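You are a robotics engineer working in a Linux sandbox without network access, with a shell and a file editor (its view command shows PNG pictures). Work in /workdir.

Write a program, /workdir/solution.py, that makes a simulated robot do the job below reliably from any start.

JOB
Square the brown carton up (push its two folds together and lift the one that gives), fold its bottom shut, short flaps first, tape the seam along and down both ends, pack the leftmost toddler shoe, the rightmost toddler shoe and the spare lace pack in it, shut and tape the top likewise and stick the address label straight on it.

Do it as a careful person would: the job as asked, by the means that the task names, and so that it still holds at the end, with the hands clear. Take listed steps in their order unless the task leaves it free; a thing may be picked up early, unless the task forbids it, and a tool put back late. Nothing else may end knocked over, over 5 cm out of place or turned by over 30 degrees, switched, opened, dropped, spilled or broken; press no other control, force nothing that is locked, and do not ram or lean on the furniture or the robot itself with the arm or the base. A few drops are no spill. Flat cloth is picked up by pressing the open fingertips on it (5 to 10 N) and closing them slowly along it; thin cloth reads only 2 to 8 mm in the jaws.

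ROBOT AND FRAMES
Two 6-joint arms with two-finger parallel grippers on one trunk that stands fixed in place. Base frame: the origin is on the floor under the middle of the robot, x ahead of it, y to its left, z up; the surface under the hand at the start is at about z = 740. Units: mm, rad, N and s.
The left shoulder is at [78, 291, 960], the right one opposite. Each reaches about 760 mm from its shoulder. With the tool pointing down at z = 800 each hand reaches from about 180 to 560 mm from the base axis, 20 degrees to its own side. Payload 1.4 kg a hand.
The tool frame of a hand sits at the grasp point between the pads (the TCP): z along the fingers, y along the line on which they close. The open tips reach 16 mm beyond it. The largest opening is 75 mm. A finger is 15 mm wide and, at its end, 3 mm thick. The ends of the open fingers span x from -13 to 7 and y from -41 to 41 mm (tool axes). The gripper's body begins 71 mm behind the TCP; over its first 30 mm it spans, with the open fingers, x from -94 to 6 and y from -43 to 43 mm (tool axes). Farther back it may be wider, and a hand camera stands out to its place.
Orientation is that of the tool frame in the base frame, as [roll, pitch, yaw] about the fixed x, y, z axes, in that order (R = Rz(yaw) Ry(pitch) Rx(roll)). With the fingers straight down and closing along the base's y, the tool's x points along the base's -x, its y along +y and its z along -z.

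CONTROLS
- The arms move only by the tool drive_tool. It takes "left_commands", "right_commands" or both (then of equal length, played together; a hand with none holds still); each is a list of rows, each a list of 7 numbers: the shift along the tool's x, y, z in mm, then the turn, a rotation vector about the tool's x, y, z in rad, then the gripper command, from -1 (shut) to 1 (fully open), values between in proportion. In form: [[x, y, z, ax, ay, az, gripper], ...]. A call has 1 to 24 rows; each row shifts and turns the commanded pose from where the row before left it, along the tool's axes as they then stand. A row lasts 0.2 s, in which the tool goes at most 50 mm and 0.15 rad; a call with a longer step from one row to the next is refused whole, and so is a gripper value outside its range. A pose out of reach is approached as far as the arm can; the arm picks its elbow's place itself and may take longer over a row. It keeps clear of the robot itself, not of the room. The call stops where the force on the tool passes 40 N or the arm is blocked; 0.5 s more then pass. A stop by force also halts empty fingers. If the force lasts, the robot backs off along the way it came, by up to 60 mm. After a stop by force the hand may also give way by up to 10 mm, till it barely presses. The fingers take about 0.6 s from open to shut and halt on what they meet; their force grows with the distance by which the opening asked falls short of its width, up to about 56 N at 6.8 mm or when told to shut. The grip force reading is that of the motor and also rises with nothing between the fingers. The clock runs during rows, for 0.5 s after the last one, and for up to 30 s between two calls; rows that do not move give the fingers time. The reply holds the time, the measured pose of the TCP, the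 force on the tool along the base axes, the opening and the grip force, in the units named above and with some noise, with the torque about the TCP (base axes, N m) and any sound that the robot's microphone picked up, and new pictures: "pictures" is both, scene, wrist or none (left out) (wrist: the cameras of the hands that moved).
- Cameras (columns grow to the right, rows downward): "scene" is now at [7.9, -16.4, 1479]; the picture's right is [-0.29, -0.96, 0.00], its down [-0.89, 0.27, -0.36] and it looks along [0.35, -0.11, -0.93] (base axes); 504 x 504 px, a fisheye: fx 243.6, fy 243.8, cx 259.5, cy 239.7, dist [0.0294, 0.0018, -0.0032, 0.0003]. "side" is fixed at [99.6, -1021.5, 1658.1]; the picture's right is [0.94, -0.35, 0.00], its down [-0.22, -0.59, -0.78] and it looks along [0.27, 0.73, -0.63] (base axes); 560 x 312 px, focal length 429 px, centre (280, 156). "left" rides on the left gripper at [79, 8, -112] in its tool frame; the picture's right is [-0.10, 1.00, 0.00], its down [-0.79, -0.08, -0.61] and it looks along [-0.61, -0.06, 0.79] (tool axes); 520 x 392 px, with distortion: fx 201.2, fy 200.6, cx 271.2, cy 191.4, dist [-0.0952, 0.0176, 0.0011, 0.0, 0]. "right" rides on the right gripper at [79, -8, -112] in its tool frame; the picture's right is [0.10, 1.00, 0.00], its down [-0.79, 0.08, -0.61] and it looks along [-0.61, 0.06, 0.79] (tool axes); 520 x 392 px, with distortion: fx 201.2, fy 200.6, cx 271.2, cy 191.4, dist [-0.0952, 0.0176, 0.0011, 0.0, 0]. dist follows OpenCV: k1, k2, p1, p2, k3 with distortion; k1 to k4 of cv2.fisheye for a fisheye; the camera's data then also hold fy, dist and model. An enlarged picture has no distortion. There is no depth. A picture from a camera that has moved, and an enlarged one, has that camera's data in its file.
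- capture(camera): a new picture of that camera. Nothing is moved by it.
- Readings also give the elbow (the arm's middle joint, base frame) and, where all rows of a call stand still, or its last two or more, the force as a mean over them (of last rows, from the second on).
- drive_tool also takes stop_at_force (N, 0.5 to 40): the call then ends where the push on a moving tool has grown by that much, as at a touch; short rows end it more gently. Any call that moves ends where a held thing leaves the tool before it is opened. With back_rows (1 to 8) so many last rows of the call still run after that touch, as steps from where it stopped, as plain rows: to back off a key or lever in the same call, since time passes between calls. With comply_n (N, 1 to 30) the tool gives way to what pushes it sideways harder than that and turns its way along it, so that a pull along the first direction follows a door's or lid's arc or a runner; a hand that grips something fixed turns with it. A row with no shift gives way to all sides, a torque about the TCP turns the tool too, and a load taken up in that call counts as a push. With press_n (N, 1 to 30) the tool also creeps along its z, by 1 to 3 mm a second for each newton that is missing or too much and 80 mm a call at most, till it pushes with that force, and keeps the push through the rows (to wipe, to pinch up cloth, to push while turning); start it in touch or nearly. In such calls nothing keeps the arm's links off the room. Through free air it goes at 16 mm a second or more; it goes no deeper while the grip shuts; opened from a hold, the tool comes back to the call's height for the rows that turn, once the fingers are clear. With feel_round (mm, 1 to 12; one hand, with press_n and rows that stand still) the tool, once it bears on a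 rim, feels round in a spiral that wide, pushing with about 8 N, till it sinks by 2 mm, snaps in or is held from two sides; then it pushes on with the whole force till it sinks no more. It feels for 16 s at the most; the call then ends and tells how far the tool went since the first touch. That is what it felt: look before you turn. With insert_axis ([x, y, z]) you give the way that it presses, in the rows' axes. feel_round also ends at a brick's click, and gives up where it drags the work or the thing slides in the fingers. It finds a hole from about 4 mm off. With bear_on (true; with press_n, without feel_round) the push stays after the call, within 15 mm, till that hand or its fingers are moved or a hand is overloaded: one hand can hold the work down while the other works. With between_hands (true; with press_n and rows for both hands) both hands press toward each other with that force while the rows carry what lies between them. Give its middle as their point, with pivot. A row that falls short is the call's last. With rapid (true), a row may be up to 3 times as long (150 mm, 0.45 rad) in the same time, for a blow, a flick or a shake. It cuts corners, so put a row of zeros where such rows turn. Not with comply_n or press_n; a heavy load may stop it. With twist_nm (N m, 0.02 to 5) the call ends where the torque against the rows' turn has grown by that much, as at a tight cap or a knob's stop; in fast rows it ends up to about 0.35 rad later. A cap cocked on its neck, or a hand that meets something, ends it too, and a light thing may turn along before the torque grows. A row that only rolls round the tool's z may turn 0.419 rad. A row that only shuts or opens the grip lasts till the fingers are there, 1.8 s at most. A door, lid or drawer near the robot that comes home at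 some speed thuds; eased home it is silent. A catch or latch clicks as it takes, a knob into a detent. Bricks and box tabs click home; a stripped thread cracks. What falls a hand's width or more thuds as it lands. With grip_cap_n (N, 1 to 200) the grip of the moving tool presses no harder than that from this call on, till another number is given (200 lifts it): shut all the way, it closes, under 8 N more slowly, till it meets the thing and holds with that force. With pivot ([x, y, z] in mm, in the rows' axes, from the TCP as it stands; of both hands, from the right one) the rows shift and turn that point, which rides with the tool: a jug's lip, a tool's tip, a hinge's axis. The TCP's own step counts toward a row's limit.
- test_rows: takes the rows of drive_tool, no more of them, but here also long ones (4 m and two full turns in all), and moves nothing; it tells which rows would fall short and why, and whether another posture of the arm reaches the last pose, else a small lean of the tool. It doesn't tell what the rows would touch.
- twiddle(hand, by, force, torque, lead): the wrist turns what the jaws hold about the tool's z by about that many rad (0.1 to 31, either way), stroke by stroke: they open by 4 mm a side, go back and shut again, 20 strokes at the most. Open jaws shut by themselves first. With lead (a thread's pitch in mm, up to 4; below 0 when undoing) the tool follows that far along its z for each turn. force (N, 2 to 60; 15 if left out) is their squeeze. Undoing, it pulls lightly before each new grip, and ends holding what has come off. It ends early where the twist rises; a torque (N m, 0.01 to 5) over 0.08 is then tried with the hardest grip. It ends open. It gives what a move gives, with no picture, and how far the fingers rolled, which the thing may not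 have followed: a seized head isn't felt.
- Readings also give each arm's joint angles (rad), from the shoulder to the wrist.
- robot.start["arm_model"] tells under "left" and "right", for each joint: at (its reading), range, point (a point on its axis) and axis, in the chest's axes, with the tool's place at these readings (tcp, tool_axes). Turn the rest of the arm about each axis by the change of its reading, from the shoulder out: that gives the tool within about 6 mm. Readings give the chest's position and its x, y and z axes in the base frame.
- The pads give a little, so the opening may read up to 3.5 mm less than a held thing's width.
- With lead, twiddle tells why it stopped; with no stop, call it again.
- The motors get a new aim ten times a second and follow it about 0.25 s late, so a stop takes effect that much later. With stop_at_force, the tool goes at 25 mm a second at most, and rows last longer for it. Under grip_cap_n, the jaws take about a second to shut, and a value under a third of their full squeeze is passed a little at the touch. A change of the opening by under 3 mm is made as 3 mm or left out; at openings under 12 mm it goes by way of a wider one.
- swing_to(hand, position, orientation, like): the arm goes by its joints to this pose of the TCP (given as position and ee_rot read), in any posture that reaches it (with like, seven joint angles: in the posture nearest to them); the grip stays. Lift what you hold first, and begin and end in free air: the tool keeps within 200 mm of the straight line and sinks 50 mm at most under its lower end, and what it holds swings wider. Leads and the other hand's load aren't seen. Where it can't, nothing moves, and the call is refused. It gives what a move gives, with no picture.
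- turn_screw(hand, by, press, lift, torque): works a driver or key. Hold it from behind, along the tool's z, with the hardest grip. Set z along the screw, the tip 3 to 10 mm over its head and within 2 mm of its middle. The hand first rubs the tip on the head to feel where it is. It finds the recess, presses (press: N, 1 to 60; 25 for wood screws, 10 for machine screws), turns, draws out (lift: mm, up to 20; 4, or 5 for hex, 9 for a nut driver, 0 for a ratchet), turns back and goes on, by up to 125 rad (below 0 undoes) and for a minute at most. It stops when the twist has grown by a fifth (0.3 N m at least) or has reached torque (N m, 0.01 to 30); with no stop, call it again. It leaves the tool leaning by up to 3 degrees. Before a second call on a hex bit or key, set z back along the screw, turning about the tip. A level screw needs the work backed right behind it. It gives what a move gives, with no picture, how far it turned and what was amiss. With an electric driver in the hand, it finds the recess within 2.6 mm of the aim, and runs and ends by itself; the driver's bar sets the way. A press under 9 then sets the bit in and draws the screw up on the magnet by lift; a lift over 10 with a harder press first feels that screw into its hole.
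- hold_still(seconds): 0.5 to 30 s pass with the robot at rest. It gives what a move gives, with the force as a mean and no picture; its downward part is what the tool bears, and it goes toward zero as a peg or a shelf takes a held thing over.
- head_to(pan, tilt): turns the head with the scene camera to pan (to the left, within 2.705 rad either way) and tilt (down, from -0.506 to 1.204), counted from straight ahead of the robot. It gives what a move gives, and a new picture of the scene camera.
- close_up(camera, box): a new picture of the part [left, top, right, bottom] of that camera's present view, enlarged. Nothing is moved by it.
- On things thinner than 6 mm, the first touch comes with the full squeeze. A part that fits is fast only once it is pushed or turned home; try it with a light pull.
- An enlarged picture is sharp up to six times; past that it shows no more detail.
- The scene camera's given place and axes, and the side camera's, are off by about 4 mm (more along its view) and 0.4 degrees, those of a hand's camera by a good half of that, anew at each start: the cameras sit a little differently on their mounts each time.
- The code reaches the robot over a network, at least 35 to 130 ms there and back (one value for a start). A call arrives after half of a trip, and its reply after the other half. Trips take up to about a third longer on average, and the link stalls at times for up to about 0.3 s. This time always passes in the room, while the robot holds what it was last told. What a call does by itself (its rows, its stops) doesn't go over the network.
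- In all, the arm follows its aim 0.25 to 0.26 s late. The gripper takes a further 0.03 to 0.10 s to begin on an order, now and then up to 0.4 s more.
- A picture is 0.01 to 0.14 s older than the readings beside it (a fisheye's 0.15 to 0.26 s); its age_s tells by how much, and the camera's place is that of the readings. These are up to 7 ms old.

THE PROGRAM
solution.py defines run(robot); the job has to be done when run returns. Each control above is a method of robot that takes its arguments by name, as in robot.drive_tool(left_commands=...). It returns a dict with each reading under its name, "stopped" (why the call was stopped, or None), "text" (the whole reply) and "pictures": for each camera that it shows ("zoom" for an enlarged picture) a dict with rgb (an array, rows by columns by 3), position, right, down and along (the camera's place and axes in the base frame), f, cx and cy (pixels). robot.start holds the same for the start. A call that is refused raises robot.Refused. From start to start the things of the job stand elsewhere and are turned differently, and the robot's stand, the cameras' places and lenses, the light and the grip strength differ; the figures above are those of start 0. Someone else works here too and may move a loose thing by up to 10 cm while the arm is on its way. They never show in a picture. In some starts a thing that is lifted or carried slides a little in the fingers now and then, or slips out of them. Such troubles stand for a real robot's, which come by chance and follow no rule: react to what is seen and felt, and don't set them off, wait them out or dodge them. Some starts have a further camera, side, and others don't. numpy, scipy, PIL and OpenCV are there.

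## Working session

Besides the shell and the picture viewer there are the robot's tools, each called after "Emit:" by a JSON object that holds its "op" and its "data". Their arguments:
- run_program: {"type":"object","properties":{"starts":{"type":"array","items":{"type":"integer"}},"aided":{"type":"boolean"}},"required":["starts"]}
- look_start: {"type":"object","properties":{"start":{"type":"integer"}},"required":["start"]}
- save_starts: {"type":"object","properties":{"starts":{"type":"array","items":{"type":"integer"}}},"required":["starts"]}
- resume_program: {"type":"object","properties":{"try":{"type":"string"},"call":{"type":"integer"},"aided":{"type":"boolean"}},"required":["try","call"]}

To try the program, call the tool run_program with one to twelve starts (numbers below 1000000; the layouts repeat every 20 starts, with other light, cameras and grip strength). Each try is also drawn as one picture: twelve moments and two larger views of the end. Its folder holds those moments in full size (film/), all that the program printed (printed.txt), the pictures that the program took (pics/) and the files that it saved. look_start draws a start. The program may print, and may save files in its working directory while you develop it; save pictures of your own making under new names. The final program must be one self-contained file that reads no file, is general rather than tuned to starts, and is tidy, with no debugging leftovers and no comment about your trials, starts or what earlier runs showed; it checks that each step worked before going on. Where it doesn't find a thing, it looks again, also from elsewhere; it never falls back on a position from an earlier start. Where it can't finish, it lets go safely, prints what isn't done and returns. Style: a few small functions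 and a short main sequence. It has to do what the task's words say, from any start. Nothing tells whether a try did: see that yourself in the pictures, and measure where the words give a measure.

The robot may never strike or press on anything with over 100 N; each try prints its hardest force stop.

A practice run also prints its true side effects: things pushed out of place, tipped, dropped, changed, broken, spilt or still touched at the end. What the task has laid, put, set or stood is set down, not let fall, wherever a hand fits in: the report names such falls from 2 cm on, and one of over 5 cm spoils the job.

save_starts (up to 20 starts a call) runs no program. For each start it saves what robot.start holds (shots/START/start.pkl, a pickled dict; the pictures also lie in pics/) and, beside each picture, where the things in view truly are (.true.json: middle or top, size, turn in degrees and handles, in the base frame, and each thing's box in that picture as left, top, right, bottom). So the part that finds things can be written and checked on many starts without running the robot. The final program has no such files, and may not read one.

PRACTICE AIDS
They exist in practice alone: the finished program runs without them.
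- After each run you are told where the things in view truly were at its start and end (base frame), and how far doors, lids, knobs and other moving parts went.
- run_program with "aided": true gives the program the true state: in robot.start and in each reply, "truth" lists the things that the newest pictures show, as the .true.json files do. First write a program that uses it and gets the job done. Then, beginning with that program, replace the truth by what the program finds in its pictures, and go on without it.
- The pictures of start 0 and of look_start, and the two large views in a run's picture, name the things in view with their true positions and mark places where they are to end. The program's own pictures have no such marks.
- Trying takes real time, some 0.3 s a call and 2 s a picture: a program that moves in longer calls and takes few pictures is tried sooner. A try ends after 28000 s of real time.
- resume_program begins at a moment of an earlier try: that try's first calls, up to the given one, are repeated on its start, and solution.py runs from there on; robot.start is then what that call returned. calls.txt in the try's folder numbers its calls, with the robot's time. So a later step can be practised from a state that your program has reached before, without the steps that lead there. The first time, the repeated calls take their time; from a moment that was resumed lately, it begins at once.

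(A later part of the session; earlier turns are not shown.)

```bash
cd /workdir; for s in 204 211 ; do echo "=== $s"; sed -n '/== 10/,/== 12/p' runs/105_start$s/log.txt | cut -c1-200 | tail -14; done; for s in 209 212; do echo "=== $s"; sed -n '/== 11/,$p' runs/105_start$s/log.txt | cut -c1-200 | head -36; done; ls runs/105_start212 | head -80 | tr '\n' ' '; ls runs/105_start212/film
```

```text
=== 204
== 10turn_on_end: call 334 t595
   box (468,-199,864,-146) th88 fb90 lb91 ERR [-1.  4.] -90
    > c [ 469. -198.  864.] phi 90 b -0
    > c [ 373. -139.  794.] phi -180 b -1
   box (372,-139,792,-50) th88  ERR [7. 4.] 0
== 11turn_on_bottom: call 348 t622
   l shoe err [-5. -6. -3.] 
# pack 36.0 46.7 [-0.9 -1.7  0.5]
    in box [(34, 28, -13, 4), (32, 181, -21, 0), (-90, 309, -38, 0)]
== 12pack: call 368 t666
=== 211
== 10turn_on_end: call 363 t632
   box (434,-235,864,-146) th88 fb90 lb92 ERR [-1.  3.] -88
    > c [ 431. -233.  866.] phi 91 b -1
    > c [ 351. -173.  795.] phi -180 b -2
   box (349,-174,793,-53) th88  ERR [7. 3.] 0
== 11turn_on_bottom: call 377 t659
   box (349,-174,793,-53) th88  ERR [6. 3.] 0
   l shoe err [-4. -4. -3.] 
# pack 44.0 40.3 [ -3.9   2.  -11.2]
    in box [(46, 34, -14, 0), (44, 192, -22, 0), (-90, 283, -39, 0)]
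== 12pack: call 397 t701
=== 209
== 11turn_on_bottom: call 329 t610
   l shoe err [10.  0. -4.] 
   ! 340 left hand out of reach, approached as far as the arm can: row 1 (row 1: the arm is stretched; short by 0.0 mm and 0.052 rad)
   l shoe err [-14.  -0.   0.] 
Trouble: the shoe hasn't gone into the carton
    > (379,-169,792,-55) th88 bb90 fb90 lb90 lt-15 rb90 rt137
   box (436,-148,792,-42) th90 
   z shoe err [-20. -23.  49.]  q0.95/0.44
   l shoe err [ 9.  1. -7.]  q1.00/0.62
   ! 382 stopped in row 6 (left hand): the held thing left the tool; the commanded pose is now the measured one
Trouble: stopped in row 6 (left hand): the held thing left the tool; the commanded pose is now the measured one
    > (434,-145,792,-42) th88 bb90 lb90 lt-14 rt76
   z shoe err [-25.  12.  51.]  q0.84/0.31
   z shoe err [-23.   9.  47.]  q0.84/0.30
   l shoe err [ -5.  33. -61.] 
   l shoe err [-500.  -84.    8.]  q0.93/0.65
   l shoe err [-577.  -44.   24.] 
Trouble: the shoe isn't where it was
    > (436,-148,792,-42) th90 
   z shoe err [-26.  10.  47.]  q0.85/0.26
   z shoe err [-23.   8.  47.]  q0.86/0.30
   l shoe err [ 89. 173.  52.]  q0.96/0.52
   l shoe err [ 35.  11. -44.]  q0.94/0.63
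   l shoe err [180. 219.  52.]  q1.00/0.51
Trouble: the shoe isn't where it was
    > (434,-145,792,-42) th88 bb90 lt-14 rt76
   z shoe err [-23.   9.  48.]  q0.86/0.30
   z shoe err [-26.   8.  45.]  q0.84/0.24
   l shoe err [111. 167.  54.]  q1.08/0.49
   l shoe err [-30.  -4. -32.] 
   l shoe err [214. 201.  54.]  q1.00/0.48
Trouble: the shoe isn't where it was
    > (434,-145,792,-42) th88 bb90 lt-14 rt76
   z shoe err [-23.  11.  50.]  q0.85/0.31
   z shoe err [-25.  12.  51.]  q0.85/0.28
   l shoe err [-25.   6. -89.]  q0.92/0.61
=== 212
== 11turn_on_bottom: call 352 t645
   l shoe err [ 8.  2. -4.] 
   l shoe err [ 5.  1. -5.] 
   l shoe err [-10.   5.   2.] 
Trouble: the shoe hasn't gone into the carton
    > (406,-148,793,-52) th88 bb90 fb90 lb90 lt-17 rb90 rt134
   box (494,-91,793,-25) th90 rt74 ERR [7. 1.] -2
   z shoe err [ -1. -10.  -1.] 
   z shoe err [-26.  25.  84.]  q0.89/0.39
   z shoe err [ -1. -11.   2.] 
   z shoe err [-28.  15.  76.]  q0.89/0.40
   l shoe err [  4.  -9. -15.]  q1.01/0.56
   l shoe err [  79. -448.  -55.]  q0.97/0.64
   l shoe err [ -44. -440.  -55.] 
Trouble: the shoe isn't where it was
    > (493,-93,793,-27) th88 bb90 rb90 rt74
   box (494,-91,793,-25) th90 rt74 ERR [7. 0.] -2
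   z shoe err [ -1. -11.   3.] 
   z shoe err [-27.  20.  81.]  q0.90/0.38
   z shoe err [ -1. -11.   2.] 
   z shoe err [-28.  20.  79.]  q0.87/0.39
   l shoe err [  6.  -7. -13.]  q1.01/0.58
   l shoe err [115.  61.  88.]  q0.88/0.39
   z shoe err [ -1. -11.   3.] 
   z shoe err [-27.  14.  75.]  q0.90/0.40
   l shoe err [ 2.  3. -3.]  q1.11/0.65
   l shoe err [ 42. 319. -80.]  q0.94/0.60
   l shoe err [ 85. 322. -68.]  q1.00/0.00
Trouble: the shoe isn't where it was
    > (493,-93,793,-27) th88 bb90 rb90 rt74
   box (494,-91,793,-25) th90 rt74 ERR [7. 1.] -2
   z shoe err [ -1. -11.   2.] 
   z shoe err [-28.  20.  79.]  q0.90/0.40
   z shoe err [ -1. -11.   2.] 
   z shoe err [-31.  11.  72.]  q0.88/0.40
   l shoe err [  5.  -8. -15.] 
calls.txt ck_0look_round.pkl ck_10turn_on_end.pkl ck_11turn_on_bottom.pkl ck_1calibrate.pkl ck_2calibrate.pkl ck_3square_up.pkl ck_4stand_up.pkl ck_5fold_left_flap.pkl ck_6fold_right_flap.pkl ck_7roll_flap.pkl ck_8roll_flap.pkl ck_9tape.pkl d_006_flatcarton.pkl d_007_shoe.pkl d_008_lacepack.pkl d_009_label.pkl d_010_tapegun.pkl d_012_tapegun.pkl d_013_tapegun.pkl d_016_flatcarton.pkl d_032_flatcarton.pkl d_033_flatcarton.pkl d_050_flatcarton.pkl d_051_flatcarton.pkl d_059_flatcarton.pkl d_068_flatcarton.pkl d_076_flatcarton.pkl d_082_fold.pkl d_084_fold.pkl d_095_box.pkl d_096_box.pkl d_111_box.pkl d_112_box.pkl d_118_box.pkl d_123_box.pkl d_143_spy.pkl d_147_box.pkl d_161_spy.pkl d_172_spy.pkl d_175_box.pkl d_180_box.pkl d_182_box.pkl d_186_spy.pkl d_191_box.pkl d_196_box.pkl d_200_spy.pkl d_205_box.pkl d_208_tapegun.pkl d_211_spy.pkl d_222_box.pkl d_223_tapegun.pkl d_225_tapegun.pkl d_226_tapegun.pkl d_229_tapegun.pkl d_238_box.pkl d_242_near.pkl d_249_box.pkl d_254_roller.pkl d_322_box.pkl d_324_box.pkl d_328_spy.pkl d_331_spy.pkl d_333_spy.pkl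 d_337_box.pkl d_339_box.pkl d_344_spy.pkl d_348_spy.pkl d_352_box.pkl d_353_box.pkl d_358_shoe.pkl d_368_shoe.pkl d_379_shoe.pkl d_390_spy.pkl d_406_box.pkl d_407_shoe.pkl d_409_shoe.pkl d_410_shoe.pkl d_413_shoe.pkl d_415_spy.pkl 00_0s.png
01_27s.png
02_69s.png
03_109s.png
04_159s.png
05_234s.png
06_292s.png
07_412s.png
08_569s.png
09_708s.png
10_827s.png
11_958s.png
```

```bash
cd /workdir; grep -h "# pack" runs/10[2-5]*/log.txt | awk '{print}' | head -80 | cut -c1-60 | paste - - - 
```

```text
# pack 44.0 44.5 [-1.1  0.1 -1.2]	# pack 44.0 43.7 [-1.9  4.4 -6. ]	# pack 44.0 43.7 [ -3.8   4.4 -16. ]
# pack 28.0 43.6 [-2.1  0.8 -9.2]	# pack 28.0 44.8 [-1.9  0.9 -1.6]	# pack 28.0 44.1 [-1.   3.5 -3.7]
# pack 40.0 43.9 [ -3.5   3.8 -11.3]	# pack 28.0 42.4 [-1.7 -0.8 -3.4]	# pack 28.0 42.0 [-0.5  1.1 -3.9]
# pack 40.0 44.0 [-1.9  3.9 -8.6]	# pack 28.0 39.8 [ -3.9   3.4 -13.2]	# pack 28.0 40.6 [-2.2  5.3 -9.7]
# pack 40.0 44.0 [-2.1  4.4 -7.6]	# pack 28.0 46.1 [-2.   0.9 -2.5]	# pack 28.0 45.4 [-0.3  1.6 -4.2]
# pack 40.0 43.9 [-3.2  4.  -8.7]	# pack 36.0 42.9 [-3.2  2.  -6.2]	# pack 36.0 43.7 [ -1.3   5.2 -10.1]
# pack 44.0 44.0 [ -2.5   6.6 -13.3]	# pack 28.0 42.4 [-2.8  2.6 -6.8]	# pack 28.0 43.6 [ 0.2  0.3 -3.1]
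# pack 44.0 45.2 [ -3.1   3.6 -11.1]	# pack 44.0 38.6 [  1.7   1.8 -18.3]	# pack 44.0 43.4 [ -3.3   7.5 -16. ]
# pack 40.0 43.7 [ -5.    6.3 -19.5]	# pack 44.0 42.5 [-3.2  3.9 -7.2]	# pack 36.0 42.5 [-3.   5.6 -9.8]
# pack 40.0 44.1 [ -1.7   2.6 -13.7]	# pack 28.0 45.2 [ 0.1 -1.9 -1.8]	# pack 28.0 44.6 [-0.6 -1.8 -1.3]
# pack 40.0 44.6 [-3.8  2.8 -8. ]	# pack 28.0 42.9 [-0.8 -0.7 -3.8]	# pack 28.0 44.6 [-0.8  0.4 -1.6]
# pack 40.0 44.3 [-2.2  2.7 -6.6]	# pack 28.0 44.3 [-1.1  0.6 -1.4]	# pack 28.0 44.5 [ 0.9  0.  -2.5]
# pack 40.0 43.7 [ -5.5   5.  -10.7]	# pack 28.0 44.6 [-1.  -0.2 -3.3]	# pack 28.0 43.7 [ 0.5  0.5 -3.1]
# pack 40.0 43.9 [ -4.7   5.1 -15.3]	# pack 28.0 41.9 [-2.2  2.4 -5. ]	# pack 28.0 43.9 [-0.5  0.7 -2.1]
# pack 32.0 43.9 [ -4.2   7.5 -14.1]	# pack 28.0 40.2 [  0.5  -1.5 -11.9]	# pack 28.0 42.0 [-2.7  4.5 -9.7]
# pack 40.0 44.0 [-3.2  5.3 -5.8]	# pack 36.0 44.4 [-0.9  0.8 -4.4]	# pack 36.0 44.1 [-0.7  2.  -4.2]
# pack 40.0 43.9 [ -0.8   2.3 -15.6]	# pack 36.0 46.7 [-0.9 -1.7  0.5]	# pack 28.0 45.9 [ -0.3  10.1 -10.9]
# pack 44.0 41.1 [-2.7  3.5 -8.5]	# pack 28.0 40.3 [ -2.7   5.  -15.8]	# pack 32.0 44.0 [ -4.    3.5 -16.3]
# pack 28.0 44.9 [ 1.4 -2.8  0.2]	# pack 28.0 42.6 [-0.8  0.9 -3.8]	# pack 40.0 43.8 [ -6.4   7.2 -16.8]
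# pack 44.0 40.3 [ -3.9   2.  -11.2]	# pack 36.0 41.6 [ -3.4   6.6 -10.9]	# pack 28.0 45.6 [ 2.1 -2.8  2.9]
# pack 28.0 43.2 [-0.5  1.1 -1.8]	# pack 28.0 45.2 [-0.3 -0.1 -1.3]	# pack 28.0 44.5 [ 1.6  0.1 -0.3]
# pack 25.0 43.9 [ -8.1   7.9 -16.2]		
```

```bash
cd /workdir; cat sol/d_box.py
```

```text
# ---------------------------------------------------------------- turning the carton
# A carton's frame is at the middle of its walls, with x along the seam toward the right hand.

OPEN, AJAR, SHUT = (0, 0, 0, 0), (90, 90, 45, 45), (90, 90, 90, 90)       # the upper flaps' angles
STATIONS = [(430, -180, -48), (445, -140, -45), (410, -210, -51), (455, -105, -41), (390, -235, -55),
            (375, -255, -58), (415, -150, -48), (425, -85, -44)]      # where both arms reach all round the carton, best first
LOW_STATIONS = [(460, -190, -56), (425, -200, -64), (400, -240, -66), (495, -115, -52), (400, -165, -72),
                (365, -265, -72), (520, -100, -41)]   # where a level hand at the top flaps clears the robot


def station(eyes, z, spots=STATIONS):
    """Where the carton has room to be folded and taped."""
    def room(spot):
        lane = patch(-200, 240 if z == ON_BOTTOM else 215, -40, 40)
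        return min(eyes.room(spot.at(patch(-124, 124, -89, 89))) - 25, eyes.room(spot.at(lane)), 25)
    return max((Frame(x, y, z, deg) for x, y, deg in spots), key=room)


def packing_spot(eyes):
    def room(spot):
        corners = spot.at(patch(-124, 124, -89, 89))
        return min(eyes.room(corners), corners[:, 0].min() - 140, eyes.support(corners) + 65, 65)
    return max((station(eyes, ON_FLAPS).moved(-70, -aside, ON_BOTTOM - ON_FLAPS) for aside in (0, 15, 30, 45, 60)), key=room)


def turn_on_end(arms, eyes):
    """Lift the carton between two finger pads near its upper left edge, so that it swings a quarter turn."""
    box, spot = eyes.carton(SHUT), station(eyes, ON_END).moved(22, -5, 0)
    start, end = box.moved(-98, 0, 20), spot.moved(20, 0, 96)
    turns = {"left": spin(Y, -60) @ tool(slant(-Y, 54), -X), "right": tool(slant(Y, 52), -X)}

    def axle(part, height=None, push=7.5, gap=0):
        frame = start.toward(end, part)
        up = TABLE + height - frame.origin[2] if height else 0
        return {hand: frame.goal(vec(0, k * (88 + gap), up), turns[hand], 75, push * vec(0, -k, 0.08), vec(-3, 37.5 * k, 16))
                for hand, k in SIDE.items()}
    arms.travel(axle(0, 280, 0, 40))
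    arms.settle(axle(0, None, 0, 20))
    arms.move(axle(0, None, 0), axle(0), speed=6, wait=2)
    spy("turn")
    arms.move(axle(0.2, 205), axle(0.3, 245), axle(0.5, 284), speed=8, wait=6)
    spy("turn")
    arms.move(axle(0.6, 258), axle(1), speed=6, wait=2)
    spy("turn")
    arms.move(axle(1, None, 0), axle(1, None, 0, 10), axle(1, 245, 0, 25), speed=8)
    arms.move(axle(1, 290, 0, 40))
    rest_hands(arms)
    eyes.box = spot
    eyes.carton(OPEN)
    if eyes.tape_on(patch(-120, -60, -8, 8, 124)) > 0.7:
        eyes.box = station(eyes, ON_FLAPS)
        raise Trouble("the carton hasn't swung round")


def turn_on_bottom(arms, eyes):
    """Take the carton by its uppermost flap, turn its opening up and set it down where it is to be packed."""
    box, spot = eyes.carton(), packing_spot(eyes)
    if box.origin[2] == ON_BOTTOM:
        return

    def hold(frame, tipped, up, back=0, jaw=0):
        tip, turn = spin(Y, tipped - 90), tool(slant(Y, 48), -Y)
        height = TABLE + TOP * sin(tipped) + 124 * cos(tipped) + up
        return {"right": Frame(*frame.origin[:2], height, frame.deg).goal(
            tip @ (on_flap(X, 0, 64, off=1.75)[0] - turn[:, 2] * back), tip @ turn, jaw, NIL, NIL)}
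    arms.travel(hold(box, 0, 90, 85, 66))
    arms.settle(hold(box, 0, 0, 65, 66))
    arms.move(hold(box, 0, 0, 0, 66), speed=8, trim=3)
    if not 1.2 < arms.grip("right", 0) < 9:
        raise Trouble("the right hand missed the flap")
    spy("turn")
    arms.right.load = NIL, 0.7
    arms.move(*[hold(box.toward(spot, tipped / 90), tipped, 14) for tipped in range(0, 91, 15)], speed=14)
    arms.right.load = NIL, 0
    arms.move(hold(spot, 90, -4), speed=6, wait=1)
    spy("turn")
    arms.grip("right", 50)
    arms.move(hold(spot, 90, 70, jaw=50), speed=15)
    eyes.box = spot
    rest_hands(arms)
    eyes.carton()


def stand_up(arms, eyes):
    """Take the lying carton by its upper bottom flap, turn its bottom up and stand it on its station."""
    tube, spot = eyes.carton(), station(eyes, ON_FLAPS)
    if tube.origin[2] == ON_FLAPS:
        return

    def hold(frame, tipped, flare, up, back=0, jaw=0):
        tip, inward = spin(X, -tipped), vec(0, cos(flare), -sin(flare))
        fingers = inward * cos(54) + X * sin(54)
        height = TABLE + 136 * sin(tipped) + 88 * cos(tipped) + up
        return {"left": Frame(*frame.origin[:2], height, frame.deg).goal(
            tip @ (vec(-48, -113, 86) - fingers * back), tip @ tool(fingers, inward), jaw, NIL, NIL)}
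    arms.travel(hold(tube, 0, 35, 55, 70, 62))
    arms.settle(hold(tube, 0, 35, -18, 70, 62))
    arms.move(hold(tube, 0, 35, 2, -3, 62), speed=8, trim=3)
    arms.move(hold(tube, 0, 35, 14), speed=8, wait=3)
    if not 1.2 < arms.left.opening < 9:
        raise Trouble("the left hand missed the flap")
    arms.left.load = NIL, 1.1
    clear = tube.moved(0, 25, 0)
    arms.move(*[hold(clear, tipped, 8, 22) for tipped in (18, 30)], speed=15)
    arms.move(*[hold(clear.toward(spot, part), tipped, 8, 22)
                for tipped, part in ((45, 0), (60, 0.1), (75, 0.3), (90, 0.6), (90, 1))], speed=15)
    arms.left.load = NIL, 0
    arms.move(hold(spot, 90, 6, -6), speed=6, wait=1)
    arms.grip("left", 62)
    arms.move(hold(spot, 90, 6, 100, jaw=62), speed=15)
    eyes.box = spot
    rest_hands(arms)
    eyes.carton()


# ---------------------------------------------------------------- flaps

TO_SQUARE, PAST_SQUARE = [-24, 0, 16, 35, 55, 75, 90], [108, 126, 144, 158]


def aslant(along, across, camera):
    """A tool that points down, by so many degrees along the seam and across it."""
    return tool(vec(sin(along) / cos(along), sin(across) / cos(across), -1), heading(camera))


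def creasing(deg):
    return np.interp(deg, [0, 14, 160], [0, 4.6, 6])


# A folder tells for each angle of a short flap: the hand, the flap's side, the tool's axes, the place along
# the flap and the force.

def left_folder(deg):
    return "left", -X, aslant(np.interp(deg, [0, 90, 130, 158], [42, 40, 28, 15]), 0, 180), 0, creasing(deg)


def right_folder(deg):
    knots = [5, -12, -20, -8], [28, 24, 22, 12], [-75, -62, -52, -55]
    return "right", X, aslant(*[np.interp(deg, [0, 90, 130, 158], k) for k in knots]), 0, creasing(deg)


def keeper(deg):
    return "right", X, aslant(4, 0, -147), -42, max(0, deg - 45) / 10


def folding(arms, box, folders, deg, push=1, up=0):
    """A hand that folds nothing holds the carton where it is, against the other's push."""
    step = {}
    for hand, side, turn, along, force in (folder(deg) for folder in folders):
        point, normal = on_flap(side, deg, 66, along, 6.5)
        step[hand] = box.goal(point + up * Z, turn, 0, -normal * push * force)
        against = -(step[hand].push + push * arms[hand].trim) * [1, 1, 0]
    return {hand: step.get(hand) or arms[hand].goal._replace(push=against) for hand in SIDE}


def fold(arms, box, folders, stops):
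    arms.travel(folding(arms, box, folders, stops[0] - 4, 0, 60))
    arms.settle(folding(arms, box, folders, stops[0], 0), within=4)
    for last, deg in zip(stops, stops[1:]):
        arms.move(*[folding(arms, box, folders, d) for d in ((last + deg) / 2, deg)], speed=10, trim=6, wait=8 * (deg > 155))
        for _ in range(3):
            if deg < 60 and max(np.linalg.norm(arms[hand].miss()) for hand in SIDE) > 7:
                arms.move(folding(arms, box, folders, deg), speed=10, trim=6)
        log("fold", deg, *[(h[0], (arms[h].miss() @ box.turn).round(), ((arms[h].goal.push + arms[h].trim) @ box.turn).round(1)) for h in SIDE])
    spy("box")


def let_spring(arms, box, folders, deg):
    steps = [folding(arms, box, folders, d, 0) for d in range(deg - 20, 20, -20)]
    arms.move(*steps, folding(arms, box, folders, 30, 0, 55), speed=15)


def wall_stop(box, gap=0, up=0):
    """The left hand's open fingertips against the left wall."""
    return {"left": box.goal(vec(-127 - gap, 0, 25 + up), aslant(42, 0, 180), 66)}


def pinch(box, up=-6, jaw=None, push=NIL):
    """The right hand at the right flap."""
    turn = tool(slant(Y, 35), -Y)
    return {"right": box.goal(on_flap(X, 0, 72, off=1.75)[0] - turn[:, 2] * up, turn, jaw, push, NIL)}


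def lead(arms, box, spot):
    """Take the open carton by its right flap and slide it to a spot."""
    arms.travel(pinch(box, 80, 60))
    arms.settle(pinch(box, 50))
    arms.move(pinch(box), speed=12, wait=1, trim=3)
    if not 1.2 < arms.grip("right", 0) < 9:
        raise Trouble("the right hand missed the flap")
    arms.move(*[pinch(box.toward(spot, part)) for part in np.linspace(0.2, 1, 5)], speed=10, wait=1)


def let_go_of_flap(arms, box):
    arms.grip("right", 50)
    arms.move(pinch(box, 70), speed=15)


def wedge_square(arms, box, spot):
    """With the right flap held, draw the walls square and fold the left flap in, where it keeps them so."""
    def wedge(frame, deg, force, up=0):
        point, normal = on_flap(-X, deg, 70, -25, 3.5)
        return {"left": frame.goal(point + up * Z, tool(slant(X, 24), Y), 40, -normal * force, vec(-3, -20, 16)),
                **pinch(spot, push=normal * force * [1, 1, 0])}
    arms.travel(wedge(box, -15, 0, 70))
    arms.settle({"left": wedge(box, -15, 0, 35)["left"]})
    arms.move(wedge(box, -15, 0), wedge(box, 0, 0), wedge(box, 10, 2), wedge(spot, 14, 2), wedge(spot, 30, 3),
              wedge(spot, 52, 4), speed=8)
    arms.move(wedge(spot, 30, 0), wedge(spot, 10, 0), wedge(spot, 10, 0, 50), speed=15)


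def fold_left_flap(arms, eyes):
    spot = station(eyes, eyes.box.origin[2])
    lead(arms, eyes.carton(), spot)
    eyes.box = spot
    if spot.origin[2] == ON_FLAPS:
        wedge_square(arms, eyes.carton(), spot)
    box = eyes.carton()
    fold(arms, box, [left_folder], TO_SQUARE + PAST_SQUARE)
    let_spring(arms, box, [left_folder], 158)
    let_go_of_flap(arms, box)


def fold_right_flap(arms, eyes):
    box = eyes.carton((90, 0, 0, 0))
    arms.travel(wall_stop(box, 35, 135))
    arms.settle(wall_stop(box, 25))
    arms.move(wall_stop(box), speed=8)
    fold(arms, box, [right_folder], TO_SQUARE + [96])
    let_spring(arms, box, [right_folder], 96)
    arms.move(wall_stop(box, 30), wall_stop(box, 35, 135))
    if box.origin[2] == ON_FLAPS:
        fold(arms, box, [left_folder, right_folder], [35, 65, 90] + PAST_SQUARE)
        let_spring(arms, box, [left_folder, right_folder], 158)
    rest_hands(arms)
    eyes.flaps = (90, 70, 0, 0)


def flap_end(box, side, deg, back=0, jaw=None, press=0):
    """The level left hand at the left end of a long flap."""
    point, hinge = (on_flap(side, deg, out, 0, 1.75)[0] for out in (67, 0))
    turn = tool(X + 0.18 * unit(hinge - point) - 0.1 * Z * (box.origin[2] < 850), hinge - point)
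    return {"left": box.goal(point - 104 * X - back * turn[:, 2], turn, jaw, -press * Z, NIL)}


def steer(arms, eyes, side, deg, spots):
    """Take a long flap by its end and slide the carton to its station. Tell where that is by the hand's readings."""
    held, spot = eyes.carton(), station(eyes, eyes.box.origin[2], spots)
    arms.travel(flap_end(held.moved(0, 0, 45), side, deg, 70, 56))
    arms.settle(flap_end(held, side, deg, 55))
    arms.move(flap_end(held, side, deg), speed=10, wait=1, trim=3)
    if not 1.2 < arms.grip("left", 0) < 9:
        raise Trouble("the left hand missed the flap")
    for _ in range(3):
        box, last = eyes.carton(), held
        if box.apart(spot) < 12:
            break
        held = Frame(*spot.at(box.local(held.origin)), held.deg + spot.deg - box.deg)
        arms.move(*[flap_end(last.toward(held, part), side, deg) for part in (0.3, 0.7, 1)], speed=10, wait=1)
    return held


def let_go_of_end(arms, held, side, deg):
    arms.grip("left", 36)
    arms.move(flap_end(held, side, deg, 55), flap_end(held.moved(0, 0, 45), side, deg, 70), speed=15)


def roll_flap(arms, eyes, side, keep=False):
    """The light carton would tip under a push, so the hand turns the flap while it bears down.
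    With keep, the right flap is held down meanwhile: over the goods it can't be bent far enough to stay so."""
    held = steer(arms, eyes, side, 0, LOW_STATIONS if eyes.box.origin[2] == ON_BOTTOM else STATIONS)
    if keep:
        fold(arms, eyes.box, [keeper], TO_SQUARE[3:] + [97])
    arms.move(*[flap_end(held, side, deg, press=6) for deg in (0, 15, 30, 45, 60, 75, 89)], speed=8, wait=12)
    spy("box")
    log("roll", arms.left.miss() @ held.turn, arms.left.opening)
    if keep:
        arms.shift(right=130 * Z)
    arms.move(flap_end(held, side, 65, press=4), flap_end(held, side, 46), speed=10)
    let_go_of_end(arms, held, side, 46)
    rest_hands(arms)
    eyes.flaps = AJAR if side[1] < 0 else (90, 90, 45, 0)


def straddle(box, up, press=0):
    """The left hand's open fingertips on both long flaps."""
    return {"left": box.goal(vec(-65, 0, TOP + up), tool(slant(X, 28 + up / 8), -X), 72, -press * Z, vec(4, 0, 16))}


def hold_shut(arms, eyes):
    box = eyes.carton()
    arms.move(straddle(box, 95), speed=40)
    arms.settle(straddle(box, 76))
    box = eyes.carton_from("left")
    arms.settle(straddle(box, 68))
    for up, press in ((45, 2), (30, 8), (12, 14), (0, 18), (0, 20)):
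        arms.move(straddle(box, up, press), speed=6, trim=5)
    if eyes.carton(SHUT).flaps[2:].min() < 58 or abs(arms.left.miss()[2]) > 15:
        raise Trouble("the long flaps aren't held shut")


def spy(tag):
    pass


def log(*words):
    print(*words, file=open("log.txt", "a"))
```

```bash
cd /workdir; cat tools/dv.py; ls runs/105_start204/d_* | tail -32 | tr '\n' ' '; echo; ls runs/105_start211/d_* | tail -30| tr '\n' ' '; echo;  ls runs/105_start209/d_* | tail -50| head -24 | tr '\n' ' '
```

```text
# dv.py cols scale globs...  -> v/a.png of data pickles
import sys,glob,pickle,cv2,numpy as np
def sheet(ims,names,cols,scale,out='/workdir/v/a.png',gamma=.7):
    H=max(i.shape[0] for i in ims); W=max(i.shape[1] for i in ims); h,w=int(H*scale),int(W*scale)
    M=np.zeros((h*-(-len(ims)//cols),w*cols,3),'uint8')
    for n,(im,t) in enumerate(zip(ims,names)):
        im=cv2.resize((255*(im/255)**gamma).astype('uint8'),(int(im.shape[1]*scale),int(im.shape[0]*scale)),interpolation=cv2.INTER_AREA); cv2.putText(im,str(t),(3,12),0,.4,(255,255,0),1)
        M[n//cols*h:n//cols*h+im.shape[0],n%cols*w:n%cols*w+im.shape[1]]=im
    cv2.imwrite(out,M[...,::-1])
if __name__=='__main__':
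    fs=[f for g in sys.argv[3:] for f in sorted(glob.glob('/workdir/runs/'+g))]
    sheet([pickle.load(open(f,'rb'))['pic']['rgb'] for f in fs],[f[14:-4].replace('start','').replace('d_','') for f in fs],int(sys.argv[1]),float(sys.argv[2]))
runs/105_start204/d_335_box.pkl runs/105_start204/d_340_spy.pkl runs/105_start204/d_344_spy.pkl runs/105_start204/d_348_box.pkl runs/105_start204/d_349_box.pkl runs/105_start204/d_354_shoe.pkl runs/105_start204/d_368_spy.pkl runs/105_start204/d_369_box.pkl runs/105_start204/d_373_shoe.pkl runs/105_start204/d_387_spy.pkl runs/105_start204/d_388_box.pkl runs/105_start204/d_391_lacepack.pkl runs/105_start204/d_408_spy.pkl runs/105_start204/d_423_box.pkl runs/105_start204/d_424_lacepack.pkl runs/105_start204/d_427_lacepack.pkl runs/105_start204/d_443_spy.pkl runs/105_start204/d_458_box.pkl runs/105_start204/d_459_lacepack.pkl runs/105_start204/d_462_lacepack.pkl runs/105_start204/d_479_spy.pkl runs/105_start204/d_493_box.pkl runs/105_start204/d_494_lacepack.pkl runs/105_start204/d_497_lacepack.pkl runs/105_start204/d_514_spy.pkl runs/105_start204/d_523_box.pkl runs/105_start204/d_524_lacepack.pkl runs/105_start204/d_528_spy.pkl runs/105_start204/d_541_box.pkl runs/105_start204/d_542_lacepack.pkl runs/105_start204/d_545_spy.pkl runs/105_start204/d_558_spy.pkl 
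runs/105_start211/d_373_spy.pkl runs/105_start211/d_377_box.pkl runs/105_start211/d_378_box.pkl runs/105_start211/d_383_shoe.pkl runs/105_start211/d_397_spy.pkl runs/105_start211/d_398_box.pkl runs/105_start211/d_403_shoe.pkl runs/105_start211/d_415_spy.pkl runs/105_start211/d_416_box.pkl runs/105_start211/d_419_lacepack.pkl runs/105_start211/d_437_spy.pkl runs/105_start211/d_453_box.pkl runs/105_start211/d_454_lacepack.pkl runs/105_start211/d_457_lacepack.pkl runs/105_start211/d_467_spy.pkl runs/105_start211/d_477_box.pkl runs/105_start211/d_478_lacepack.pkl runs/105_start211/d_483_spy.pkl runs/105_start211/d_492_box.pkl runs/105_start211/d_493_lacepack.pkl runs/105_start211/d_498_spy.pkl runs/105_start211/d_507_box.pkl runs/105_start211/d_508_lacepack.pkl runs/105_start211/d_513_spy.pkl runs/105_start211/d_522_box.pkl runs/105_start211/d_523_lacepack.pkl runs/105_start211/d_528_lacepack.pkl runs/105_start211/d_546_lacepack.pkl runs/105_start211/d_564_spy.pkl runs/105_start211/d_580_spy.pkl 
runs/105_start209/d_203_tapegun.pkl runs/105_start209/d_215_box.pkl runs/105_start209/d_220_near.pkl runs/105_start209/d_227_box.pkl runs/105_start209/d_232_roller.pkl runs/105_start209/d_298_box.pkl runs/105_start209/d_300_box.pkl runs/105_start209/d_305_spy.pkl runs/105_start209/d_308_spy.pkl runs/105_start209/d_310_spy.pkl runs/105_start209/d_314_box.pkl runs/105_start209/d_316_box.pkl runs/105_start209/d_321_spy.pkl runs/105_start209/d_325_spy.pkl runs/105_start209/d_329_box.pkl runs/105_start209/d_330_box.pkl runs/105_start209/d_335_shoe.pkl runs/105_start209/d_346_shoe.pkl runs/105_start209/d_356_spy.pkl runs/105_start209/d_372_box.pkl runs/105_start209/d_373_shoe.pkl runs/105_start209/d_378_shoe.pkl runs/105_start209/d_383_spy.pkl runs/105_start209/d_393_box.pkl 
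```

```bash
cd /workdir; python tools/dv.py 4 0.75 '105_start204/d_387_spy*' '105_start204/d_408_spy*' '105_start211/d_437_spy*' '105_start211/d_483_spy*' '105_start209/d_356_spy*' '105_start209/d_372*' '105_start212/d_390_spy*' '105_start212/d_406*'
```

```text
(no output)
```

View /workdir/v/a.png

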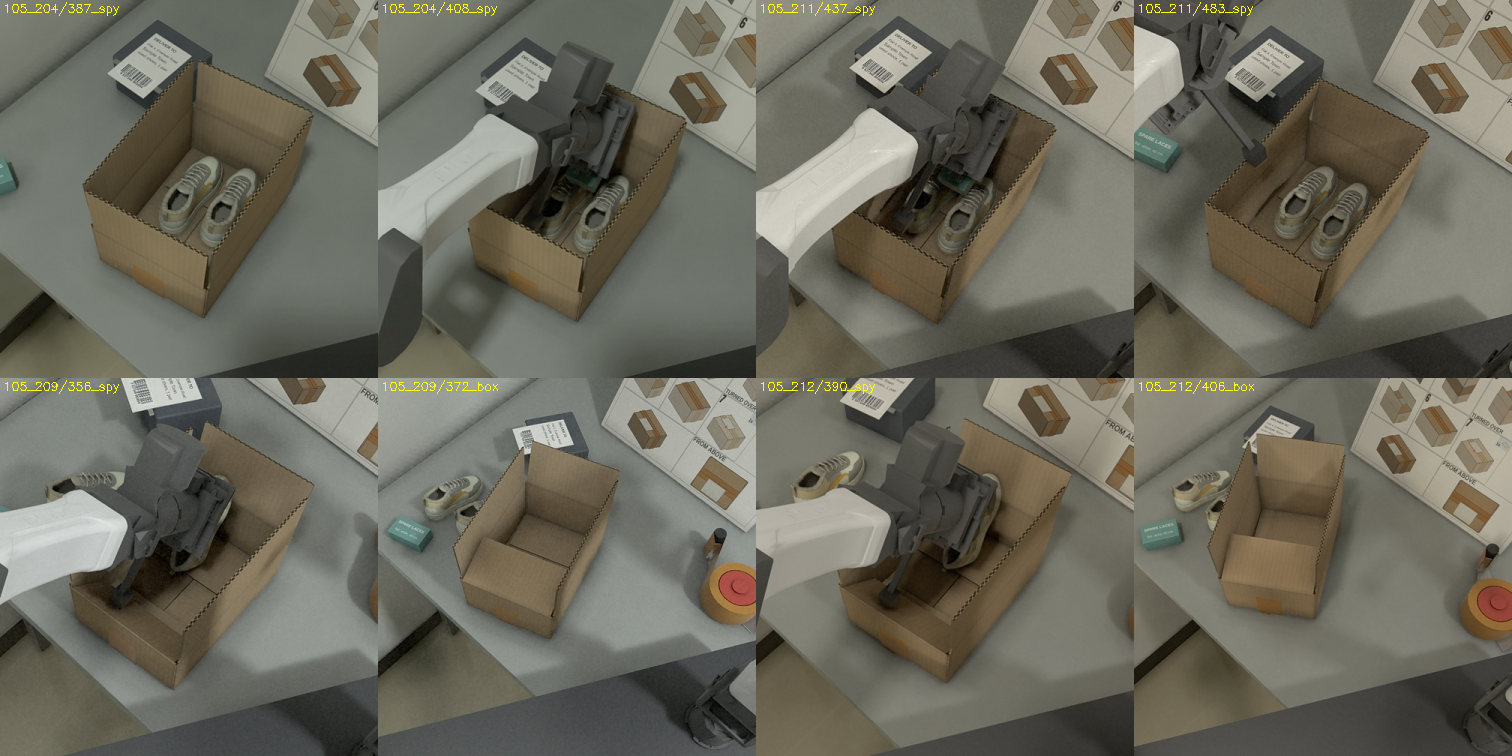

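```bash
cd /workdir; cat sol/c_flat.py; echo; echo == 213; cut -c1-200 runs/105_start213/log.txt | head -30; echo == 214; sed -n '1,/== 4/p' runs/105_start214/log.txt | cut -c1-220
```

```text
# ---------------------------------------------------------------- the flat carton

UPRIGHT = tool(-Z, -Y)
FLAT_AREA = patch(-FOLD, FOLD, -136, 136)
FOLD_HANDS = patch(-FOLD - 92, -FOLD, 0, 80), patch(FOLD, FOLD + 34, -15, 40)      # the room that they need
VIEWS = {       # places of a hand's camera, and the side of the hand that it is on
    "left": [(240, 50, 1000, -120), (330, 150, 1000, 150), (420, 150, 1000, 90), (420, -50, 1000, 30),
             (240, -150, 1060, 0), (330, 150, 1000, 30), (240, -50, 1000, 120)],
    "right": [(500, -250, 1000, 60), (240, -350, 1060, 30), (240, -350, 1000, 120), (240, -50, 1000, 150),
              (240, -50, 1060, -30), (240, -350, 1060, -60), (420, -350, 1000, -90)]}


def at_rest(hand, swing=0):
    out = heading(swing)
    return Goal(SHOULDER[hand] + (175 + abs(swing)) * out + 70 * Z, tool(slant(out, 10), -out))


REST = {"left": at_rest("left"), "right": at_rest("right", -65)}


def rest_hands(arms, hands=SIDE):
    """Hands up, and out of the head's view."""
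    for _ in range(4):
        rest = {hand: REST[hand] for hand in hands if np.linalg.norm(arms[hand].place() - REST[hand].point) > 30}
        low = {hand: Z * (930 - arms[hand].place()[2]) for hand in rest if arms[hand].place()[2] < 920}
        if not rest:
            return arms.regain(hands)
        with suppress(Trouble):
            if low:
                arms.shift(30, **low)
            arms.travel(rest)
    raise Trouble("the hands don't come clear")


def look_for(arms, eyes, kind, count=1):
    """Things of a kind: seen by the head, or else by a hand's camera from several sides."""
    hand = "right" if kind is GUN else "left"
    middle, within = (vec(280, -480, TABLE), 380) if kind is GUN else (vec(450, -20, TABLE), 500)
    found = eyes.find(kind, middle, within, count)
    for swing in (-65, -30, 0, -90) if kind is GUN else (-30, 30, 0):
        if len(found) == count:
            break
        arms.travel({hand: at_rest(hand, swing)})
        found = eyes.find(kind, middle, within, count)
        if len(found) < count:
            found = eyes.find(kind, middle, within, count, eyes.peek(hand, arms[hand].tcp + 100 * heading(swing)))
    if len(found) < count:
        raise Trouble(f"the {kind.name} can't be found")
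    rightmost = eyes.places.get(kind.name, sorted(found, key=lambda thing: -thing.origin[1]))[-1]
    eyes.places[kind.name] = sorted(found, key=lambda thing: -np.linalg.norm(thing.origin - rightmost.origin))
    return eyes.places[kind.name][0]


def look_round(arms, eyes):
    rest_hands(arms)
    for kind, count in ((FLAT, 1), (SHOE, 2), (PACK, 1), (LABEL, 1), (GUN, 1)):
        look_for(arms, eyes, kind, count)
    eyes.survey()


def calibrate(arms, eyes, hand):
    """Learn where a hand truly is by its readings, from its views of the flat carton."""
    rest_hands(arms)
    arm, flat, views = arms[hand], look_for(arms, eyes, FLAT), []
    for *eye, side in VIEWS[hand]:
        turn = tool(vec(360, -170, TABLE) - eye, heading(side)) @ spin(Y, 22)
        arms.move({hand: Goal(vec(*eye), turn, 75, NIL, HAND_CORNERS[0])}, speed=45, wait=2)
        views.append((eyes.peek(hand, flat.origin), arm.angles))
    arms.move({hand: REST[hand]}, speed=45)
    flaws, error, fitting = arm_flaws(hand, flat, views)
    print("  ", hand, *flaws.round(1), "%.2f" % fitting)
    if fitting < 0.5 or flat.apart(look_for(arms, eyes, FLAT)) > 8:
        raise Trouble(f"the views of the {hand} hand don't agree")
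    arm.flaws, eyes.errors[hand] = flaws, error


def footing(eyes, flat):
    """How far from the table's edge a fingertip is that stands beside the left fold."""
    return eyes.support(flat.at(vec(-FOLD - 15, 0, 0)))


def squaring_spot(eyes, flat):
    """Where the flat carton, about square to the robot, and the hands at its folds have room."""
    def cost(spot):
        rooms = (*[eyes.room(spot.at(area)) for area in (FLAT_AREA, *FOLD_HANDS)], spot.at(FLAT_AREA)[:, 0].min() - 166,
                 footing(eyes, spot) - 30, min(eyes.room(flat.toward(spot, part).at(FLAT_AREA)) for part in np.linspace(0.15, 1, 7)))
        return flat.apart(spot) + 10 * abs(spot.deg + 90) + sum(max(0, 20 - room)**2 for room in rooms) / 2
    return min((Frame(x, y, TABLE, deg) for x, y, deg in grid(range(316, 401, 8), range(-330, -60, 8), [-90, -95, -100])), key=cost)


def slide_flat(arms, flat, end):
    """Press a fingertip of each hand on the flat carton, far apart, and take it along."""
    places = patch(-FOLD + 25, FOLD - 25, -110, 110, 10)
    places = places[np.minimum(flat.at(places), end.at(places))[:, 0] > 280]
    across = flat.toward(end, 0.5).at(places)[:, 1]

    def tips(part, up, press=0, drag=0):
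        step = {}
        for hand, k in SIDE.items():
            point = places[np.argmax(k * across)] + up * Z
            way = flat.toward(end, part + 0.1).at(point) - flat.toward(end, part - 0.1).at(point)
            push = drag * way / (np.linalg.norm(way) + 1) - Z * press
            step[hand] = Goal(flat.toward(end, part).at(point), tool(slant(X, 4), -X), 0, push)
        return step
    arms.travel(tips(0, 90))
    arms.settle(tips(0, 15))
    arms.move(tips(0, 0), tips(0, 0, 5), speed=6, wait=1)
    arms.move(*[tips(part, 0, 5, 3.5) for part in np.linspace(0.2, 1, 5)], speed=10, wait=2)
    arms.move(tips(1, 0), tips(1, 30), speed=10)


def lay_out(arms, eyes):
    """Bring the flat carton to where there is room to square it up."""
    spot = None
    for _ in range(7):
        rest_hands(arms)
        flat = look_for(arms, eyes, FLAT)
        spot = spot or squaring_spot(eyes, flat)
        if flat.apart(spot) < 20 and flat.at(FLAT_AREA)[:, 0].min() > 170 and footing(eyes, flat) > 25:
            return flat
        slide_flat(arms, flat, flat.toward(spot, 1 / np.ceil(flat.apart(spot) / 130)))
    raise Trouble("the flat carton doesn't come free")


def fold_stop(flat, point, lean, push=NIL):
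    """The left fingertip as a stop at the left fold."""
    return flat.goal(point, tool(slant(X, lean), -Y), 0, push, 16 * Z)


def clamp_folds(arms, flat):
    """Set a fingertip on the table beside each fold, and push the carton against the left one."""
    def tips(up, press, gap=25, push=0):
        return {"left": fold_stop(flat, vec(-FOLD - 15, 0, up), 37, push * X - press * Z),
                "right": flat.goal(vec(FOLD - 2 + gap, 0, up + 16), UPRIGHT, 0, -push * X - press * Z * 0.7, NIL)}
    arms.travel(tips(100, 0))
    arms.settle(tips(15, 0))
    arms.move(tips(0, 0), tips(0, 3.5), speed=5, wait=1)
    arms.move(tips(0, 3.5, -29), tips(0, 3.5, -23, 9), speed=5, wait=2)
    if abs(span(arms) - 2 * FOLD + 3) > 20:
        raise Trouble("the fingertips aren't at the folds")
    return flat.moved(-23, 0, 0)


def span(arms):
    return np.linalg.norm(arms.left.place(16 * Z) - arms.right.place(16 * Z))


def open_up(arms, eyes):
    """Push the folds together, lift the right one over its dead point and bend the creases well past square."""
    flat = clamp_folds(arms, lay_out(arms, eyes))
    stop, start, width = flat.local(arms.left.place(16 * Z)), flat.local(arms.right.tcp), span(arms)
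    last = np.interp(flat.origin[1], [-338, -258, -150, -70], [-10, 70, 70, 150])      # how far the left fold is slid along
    aside = max(last, 70)

    def corner(deg, slid):
        return start + vec(170 * (cos(deg) - 1) + slid - 5, 0, 170 * sin(deg) - 2)

    def hold(deg, slid, push):
        return fold_stop(flat, stop + (vec(slid, 0, 6) if slid else 0), np.clip(deg - 60, 37, 52), push * X - Z * (0 if slid else 2))

    def lift(deg, slid, push, jaw=0):
        below = 14 + 0.3 * np.clip(deg - 25, 0, 30)
        point = corner(deg, slid) + vec(1 + 0.28 * below + jaw / 2, 0, 16 - below)
        return {"left": hold(deg, slid, push),
                "right": flat.goal(point, UPRIGHT, jaw, -push * unit(corner(deg, 0) - stop - 13 * Z), NIL)}

    def fork(deg, push, slid=aside, out=0, drag=0):
        turn = tool(slant(X, deg / 2 - 90), -Y)
        depth = 25 * cos(deg / 2) / sin(deg / 2) - 16 - out
        return {"right": flat.goal(corner(deg, slid) + turn[:, 2] * depth, turn, 50, turn[:, 2] * push - X * drag, NIL)}
    for most in (16.5, 18.5, 20.5, 23):
        arms.move(lift(8, 0, 12), lift(8, 0, most), speed=6, wait=7)
        spy("flat")
        arms.move(lift(15, 0, 12), lift(25, 0, 8), lift(40, 0, 5), speed=6)
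        spy("flat")
        print("   span", most, span(arms) - width)
        if span(arms) < width - 10:
            break
    if not 10 < width - span(arms) < 42:
        arms.move(lift(0, 0, 5), speed=6)
        raise Trouble("the carton doesn't open")
    eyes.box = flat.moved(last - 85, 0, ON_SIDE - TABLE)
    arms.move(*[lift(deg, 0, push) for deg, push in ((60, 3), (80, 2))], speed=8)
    arms.move(lift(80, 1, 1), lift(80, aside, 1), lift(90, aside, 1, 25), lift(100, aside, 1, 50), speed=10, wait=1)
    leaning = tool(slant(X, -40), -Y)
    arms.move({"right": flat.goal(corner(100, aside) + vec(6, 0, 6), leaning, 50, NIL, vec(0, 25, 16))}, speed=8, wait=1)
    arms.move(*[{**fork(deg, 2), "left": hold(deg, aside, 2)} for deg in (100, 113)], speed=8, wait=1)
    arms.shift(12, left=flat.turn @ vec(-130, 0, 200))
    arms.move(fork(125, 3), fork(135, 3), fork(143, 3), speed=8, wait=10)
    arms.move(fork(136, 2, last, drag=min(2, (aside - last) / 10)), speed=8, wait=2)
    arms.move(*[fork(deg, 0, last, out) for deg, out in ((130, 0), (115, 0), (100, 5), (90, 15), (90, 60))], speed=8)
    rest_hands(arms)


def square_up(arms, eyes):
    if not eyes.box:
        open_up(arms, eyes)
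    if abs(eyes.carton(OPEN).shear) > 20:
        raise Trouble("the carton doesn't stay square")

== 213
   corner 209.0 458.0 740.0 -7
== 0look_round: call 12 t7
   left 0.3 1.7 0.0 1.1 0.6 -2.8 10.8 -4.7 14.1 1.4 -0.6 0.95
== 1calibrate: call 29 t33
   right 0.8 0.6 0.1 2.3 -0.4 -0.8 15.0 -8.7 -11.7 1.0 -1.1 0.97
== 2calibrate: call 47 t64
Trouble: something is in the way of a hand
Trouble: something is in the way of a hand
Trouble: something is in the way of a hand
Trouble: something is in the way of a hand
Trouble: something is in the way of a hand
Trouble: something is in the way of a hand
TROUBLE gave up
== 214
   corner 283.0 398.0 740.0 -9
== 0look_round: call 12 t7
   left 0.9 1.0 0.5 2.8 2.5 2.7 18.4 -9.6 14.0 1.6 -0.8 0.94
== 1calibrate: call 29 t33
   right -0.0 0.3 -0.2 2.0 -0.6 1.6 8.9 -10.4 -12.9 1.2 -1.3 0.95
== 2calibrate: call 47 t63
#fold [('l', -140.0, 16.0, 2.0), ('b', 65.0, 29.0, 178.0)] [-218.   -2.   10.] [186.   0.  22.] [16.3 -0.  -2.5] [-16.4  -0.2  -1.7]
#fold [('l', -144.0, 32.0, 2.0), ('b', 53.0, 86.0, 178.0)] [-221.   -3.    9.] [175.   2. 104.] [ 5.7  0.  -2.6] [-11.2  -0.6  -0.8]
   span 16.5 -2.455123858822901
#fold [('l', -140.0, 15.0, 2.0), ('b', 65.0, 28.0, 178.0)] [-218.   -2.   10.] [186.  -2.  21.] [18.  -0.1 -2.3] [-18.2  -0.   -0.7]
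#fold [('l', -144.0, 32.0, 2.0), ('b', 53.0, 87.0, 178.0)] [-221.   -3.    9.] [174.   1. 105.] [ 5.9  0.  -2.7] [-11.1  -0.6  -1.3]
   span 18.5 -2.2747119983216635
#fold [('l', -140.0, 15.0, 2.0), ('b', 65.0, 28.0, 178.0)] [-217.   -2.   11.] [185.  -3.  20.] [19.9 -0.1 -2.3] [-20.1   0.1   0.1]
#fold [('l', -144.0, 33.0, 2.0), ('b', 53.0, 87.0, 178.0)] [-221.   -3.    9.] [174.   1. 105.] [ 6.1  0.1 -2.8] [-11.1  -0.5  -1.4]
   span 20.5 -1.9203053493352513
#fold [('l', -140.0, 15.0, 2.0), ('b', 64.0, 27.0, 178.0)] [-217.   -2.   11.] [184.  -3.  20.] [22.  -0.1 -2. ] [-22.4   0.1   0.4]
#fold [('l', -144.0, 33.0, 2.0), ('b', 53.0, 87.0, 178.0)] [-221.   -3.    8.] [174.   2. 104.] [ 5.9  0.1 -2.6] [-11.1  -0.6  -1. ]
   span 23 -1.89375205989478
Trouble: the carton doesn't open
#fold [('l', -139.0, 16.0, 2.0), ('b', 65.0, 29.0, 178.0)] [-217.   -1.   11.] [187.  -1.  22.] [16.1  0.  -2.4] [-16.4  -0.   -1.5]
#fold [('l', -144.0, 33.0, 2.0), ('b', 54.0, 87.0, 178.0)] [-220.   -1.    8.] [175.   1. 104.] [ 5.7  0.  -2.4] [-11.1  -0.5  -1.2]
   span 16.5 -1.8917889802150398
#fold [('l', -140.0, 16.0, 2.0), ('b', 65.0, 28.0, 178.0)] [-217.   -0.   11.] [186.  -6.  20.] [17.9 -0.  -2.2] [-18.3   0.4   0.1]
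#fold [('l', -144.0, 33.0, 2.0), ('b', 54.0, 87.0, 178.0)] [-220.   -1.    8.] [175.   1. 105.] [ 5.6  0.  -2.3] [-11.   -0.5  -1.3]
   span 18.5 -2.014947141859068
#fold [('l', -140.0, 16.0, 2.0), ('b', 65.0, 28.0, 178.0)] [-217.   -0.   11.] [185.  -4.  20.] [19.8 -0.1 -2.1] [-20.1   0.2   0. ]
#fold [('l', -144.0, 33.0, 2.0), ('b', 53.0, 87.0, 178.0)] [-221.   -1.    9.] [175.   2. 105.] [ 6.   0.  -2.7] [-11.   -0.6  -1.4]
   span 20.5 -2.1040996888157792
#fold [('l', -140.0, 16.0, 2.0), ('b', 65.0, 28.0, 178.0)] [-216.    0.   11.] [185.  -2.  20.] [21.9 -0.1 -1.9] [-22.4   0.    0.1]
#fold [('l', -144.0, 33.0, 2.0), ('b', 54.0, 87.0, 178.0)] [-221.   -1.    8.] [175.   0. 104.] [ 5.8 -0.  -2.4] [-11.1  -0.4  -0.7]
   span 23 -2.1124720134127983
Trouble: the carton doesn't open
#fold [('l', -139.0, 14.0, 2.0), ('b', 66.0, 28.0, 178.0)] [-217.    1.   10.] [187.   1.  19.] [15.8 -0.1 -2.1] [-16.5  -0.2  -0.2]
#fold [('l', -143.0, 31.0, 2.0), ('b', 54.0, 87.0, 178.0)] [-220.    0.    8.] [176.   2. 102.] [ 5.7 -0.  -2.5] [-11.3  -0.6  -0.3]
   span 16.5 -2.5442550139168247
#fold [('l', -139.0, 19.0, 9.3), ('b', 65.0, 33.0, 170.7)] [-217.    3.   11.] [186.  -1.  17.] [17.5 -0.4 -1.9] [-18.3  -0.    1.8]
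#fold [('l', -158.0, 59.0, 39.5), ('b', 28.0, 114.0, 140.5)] [-220.    4.    8.] [155.  -0. 100.] [ 5.1 -0.5 -1.9] [-6.1 -0.2 -0.4]
   span 18.5 -23.469359749727005
   box (327,-122,829,-92) th88 
== 3square_up: call 173 t347
   box (436,-91,876,-42) th75 
== 4stand_up: call 187 t378
```

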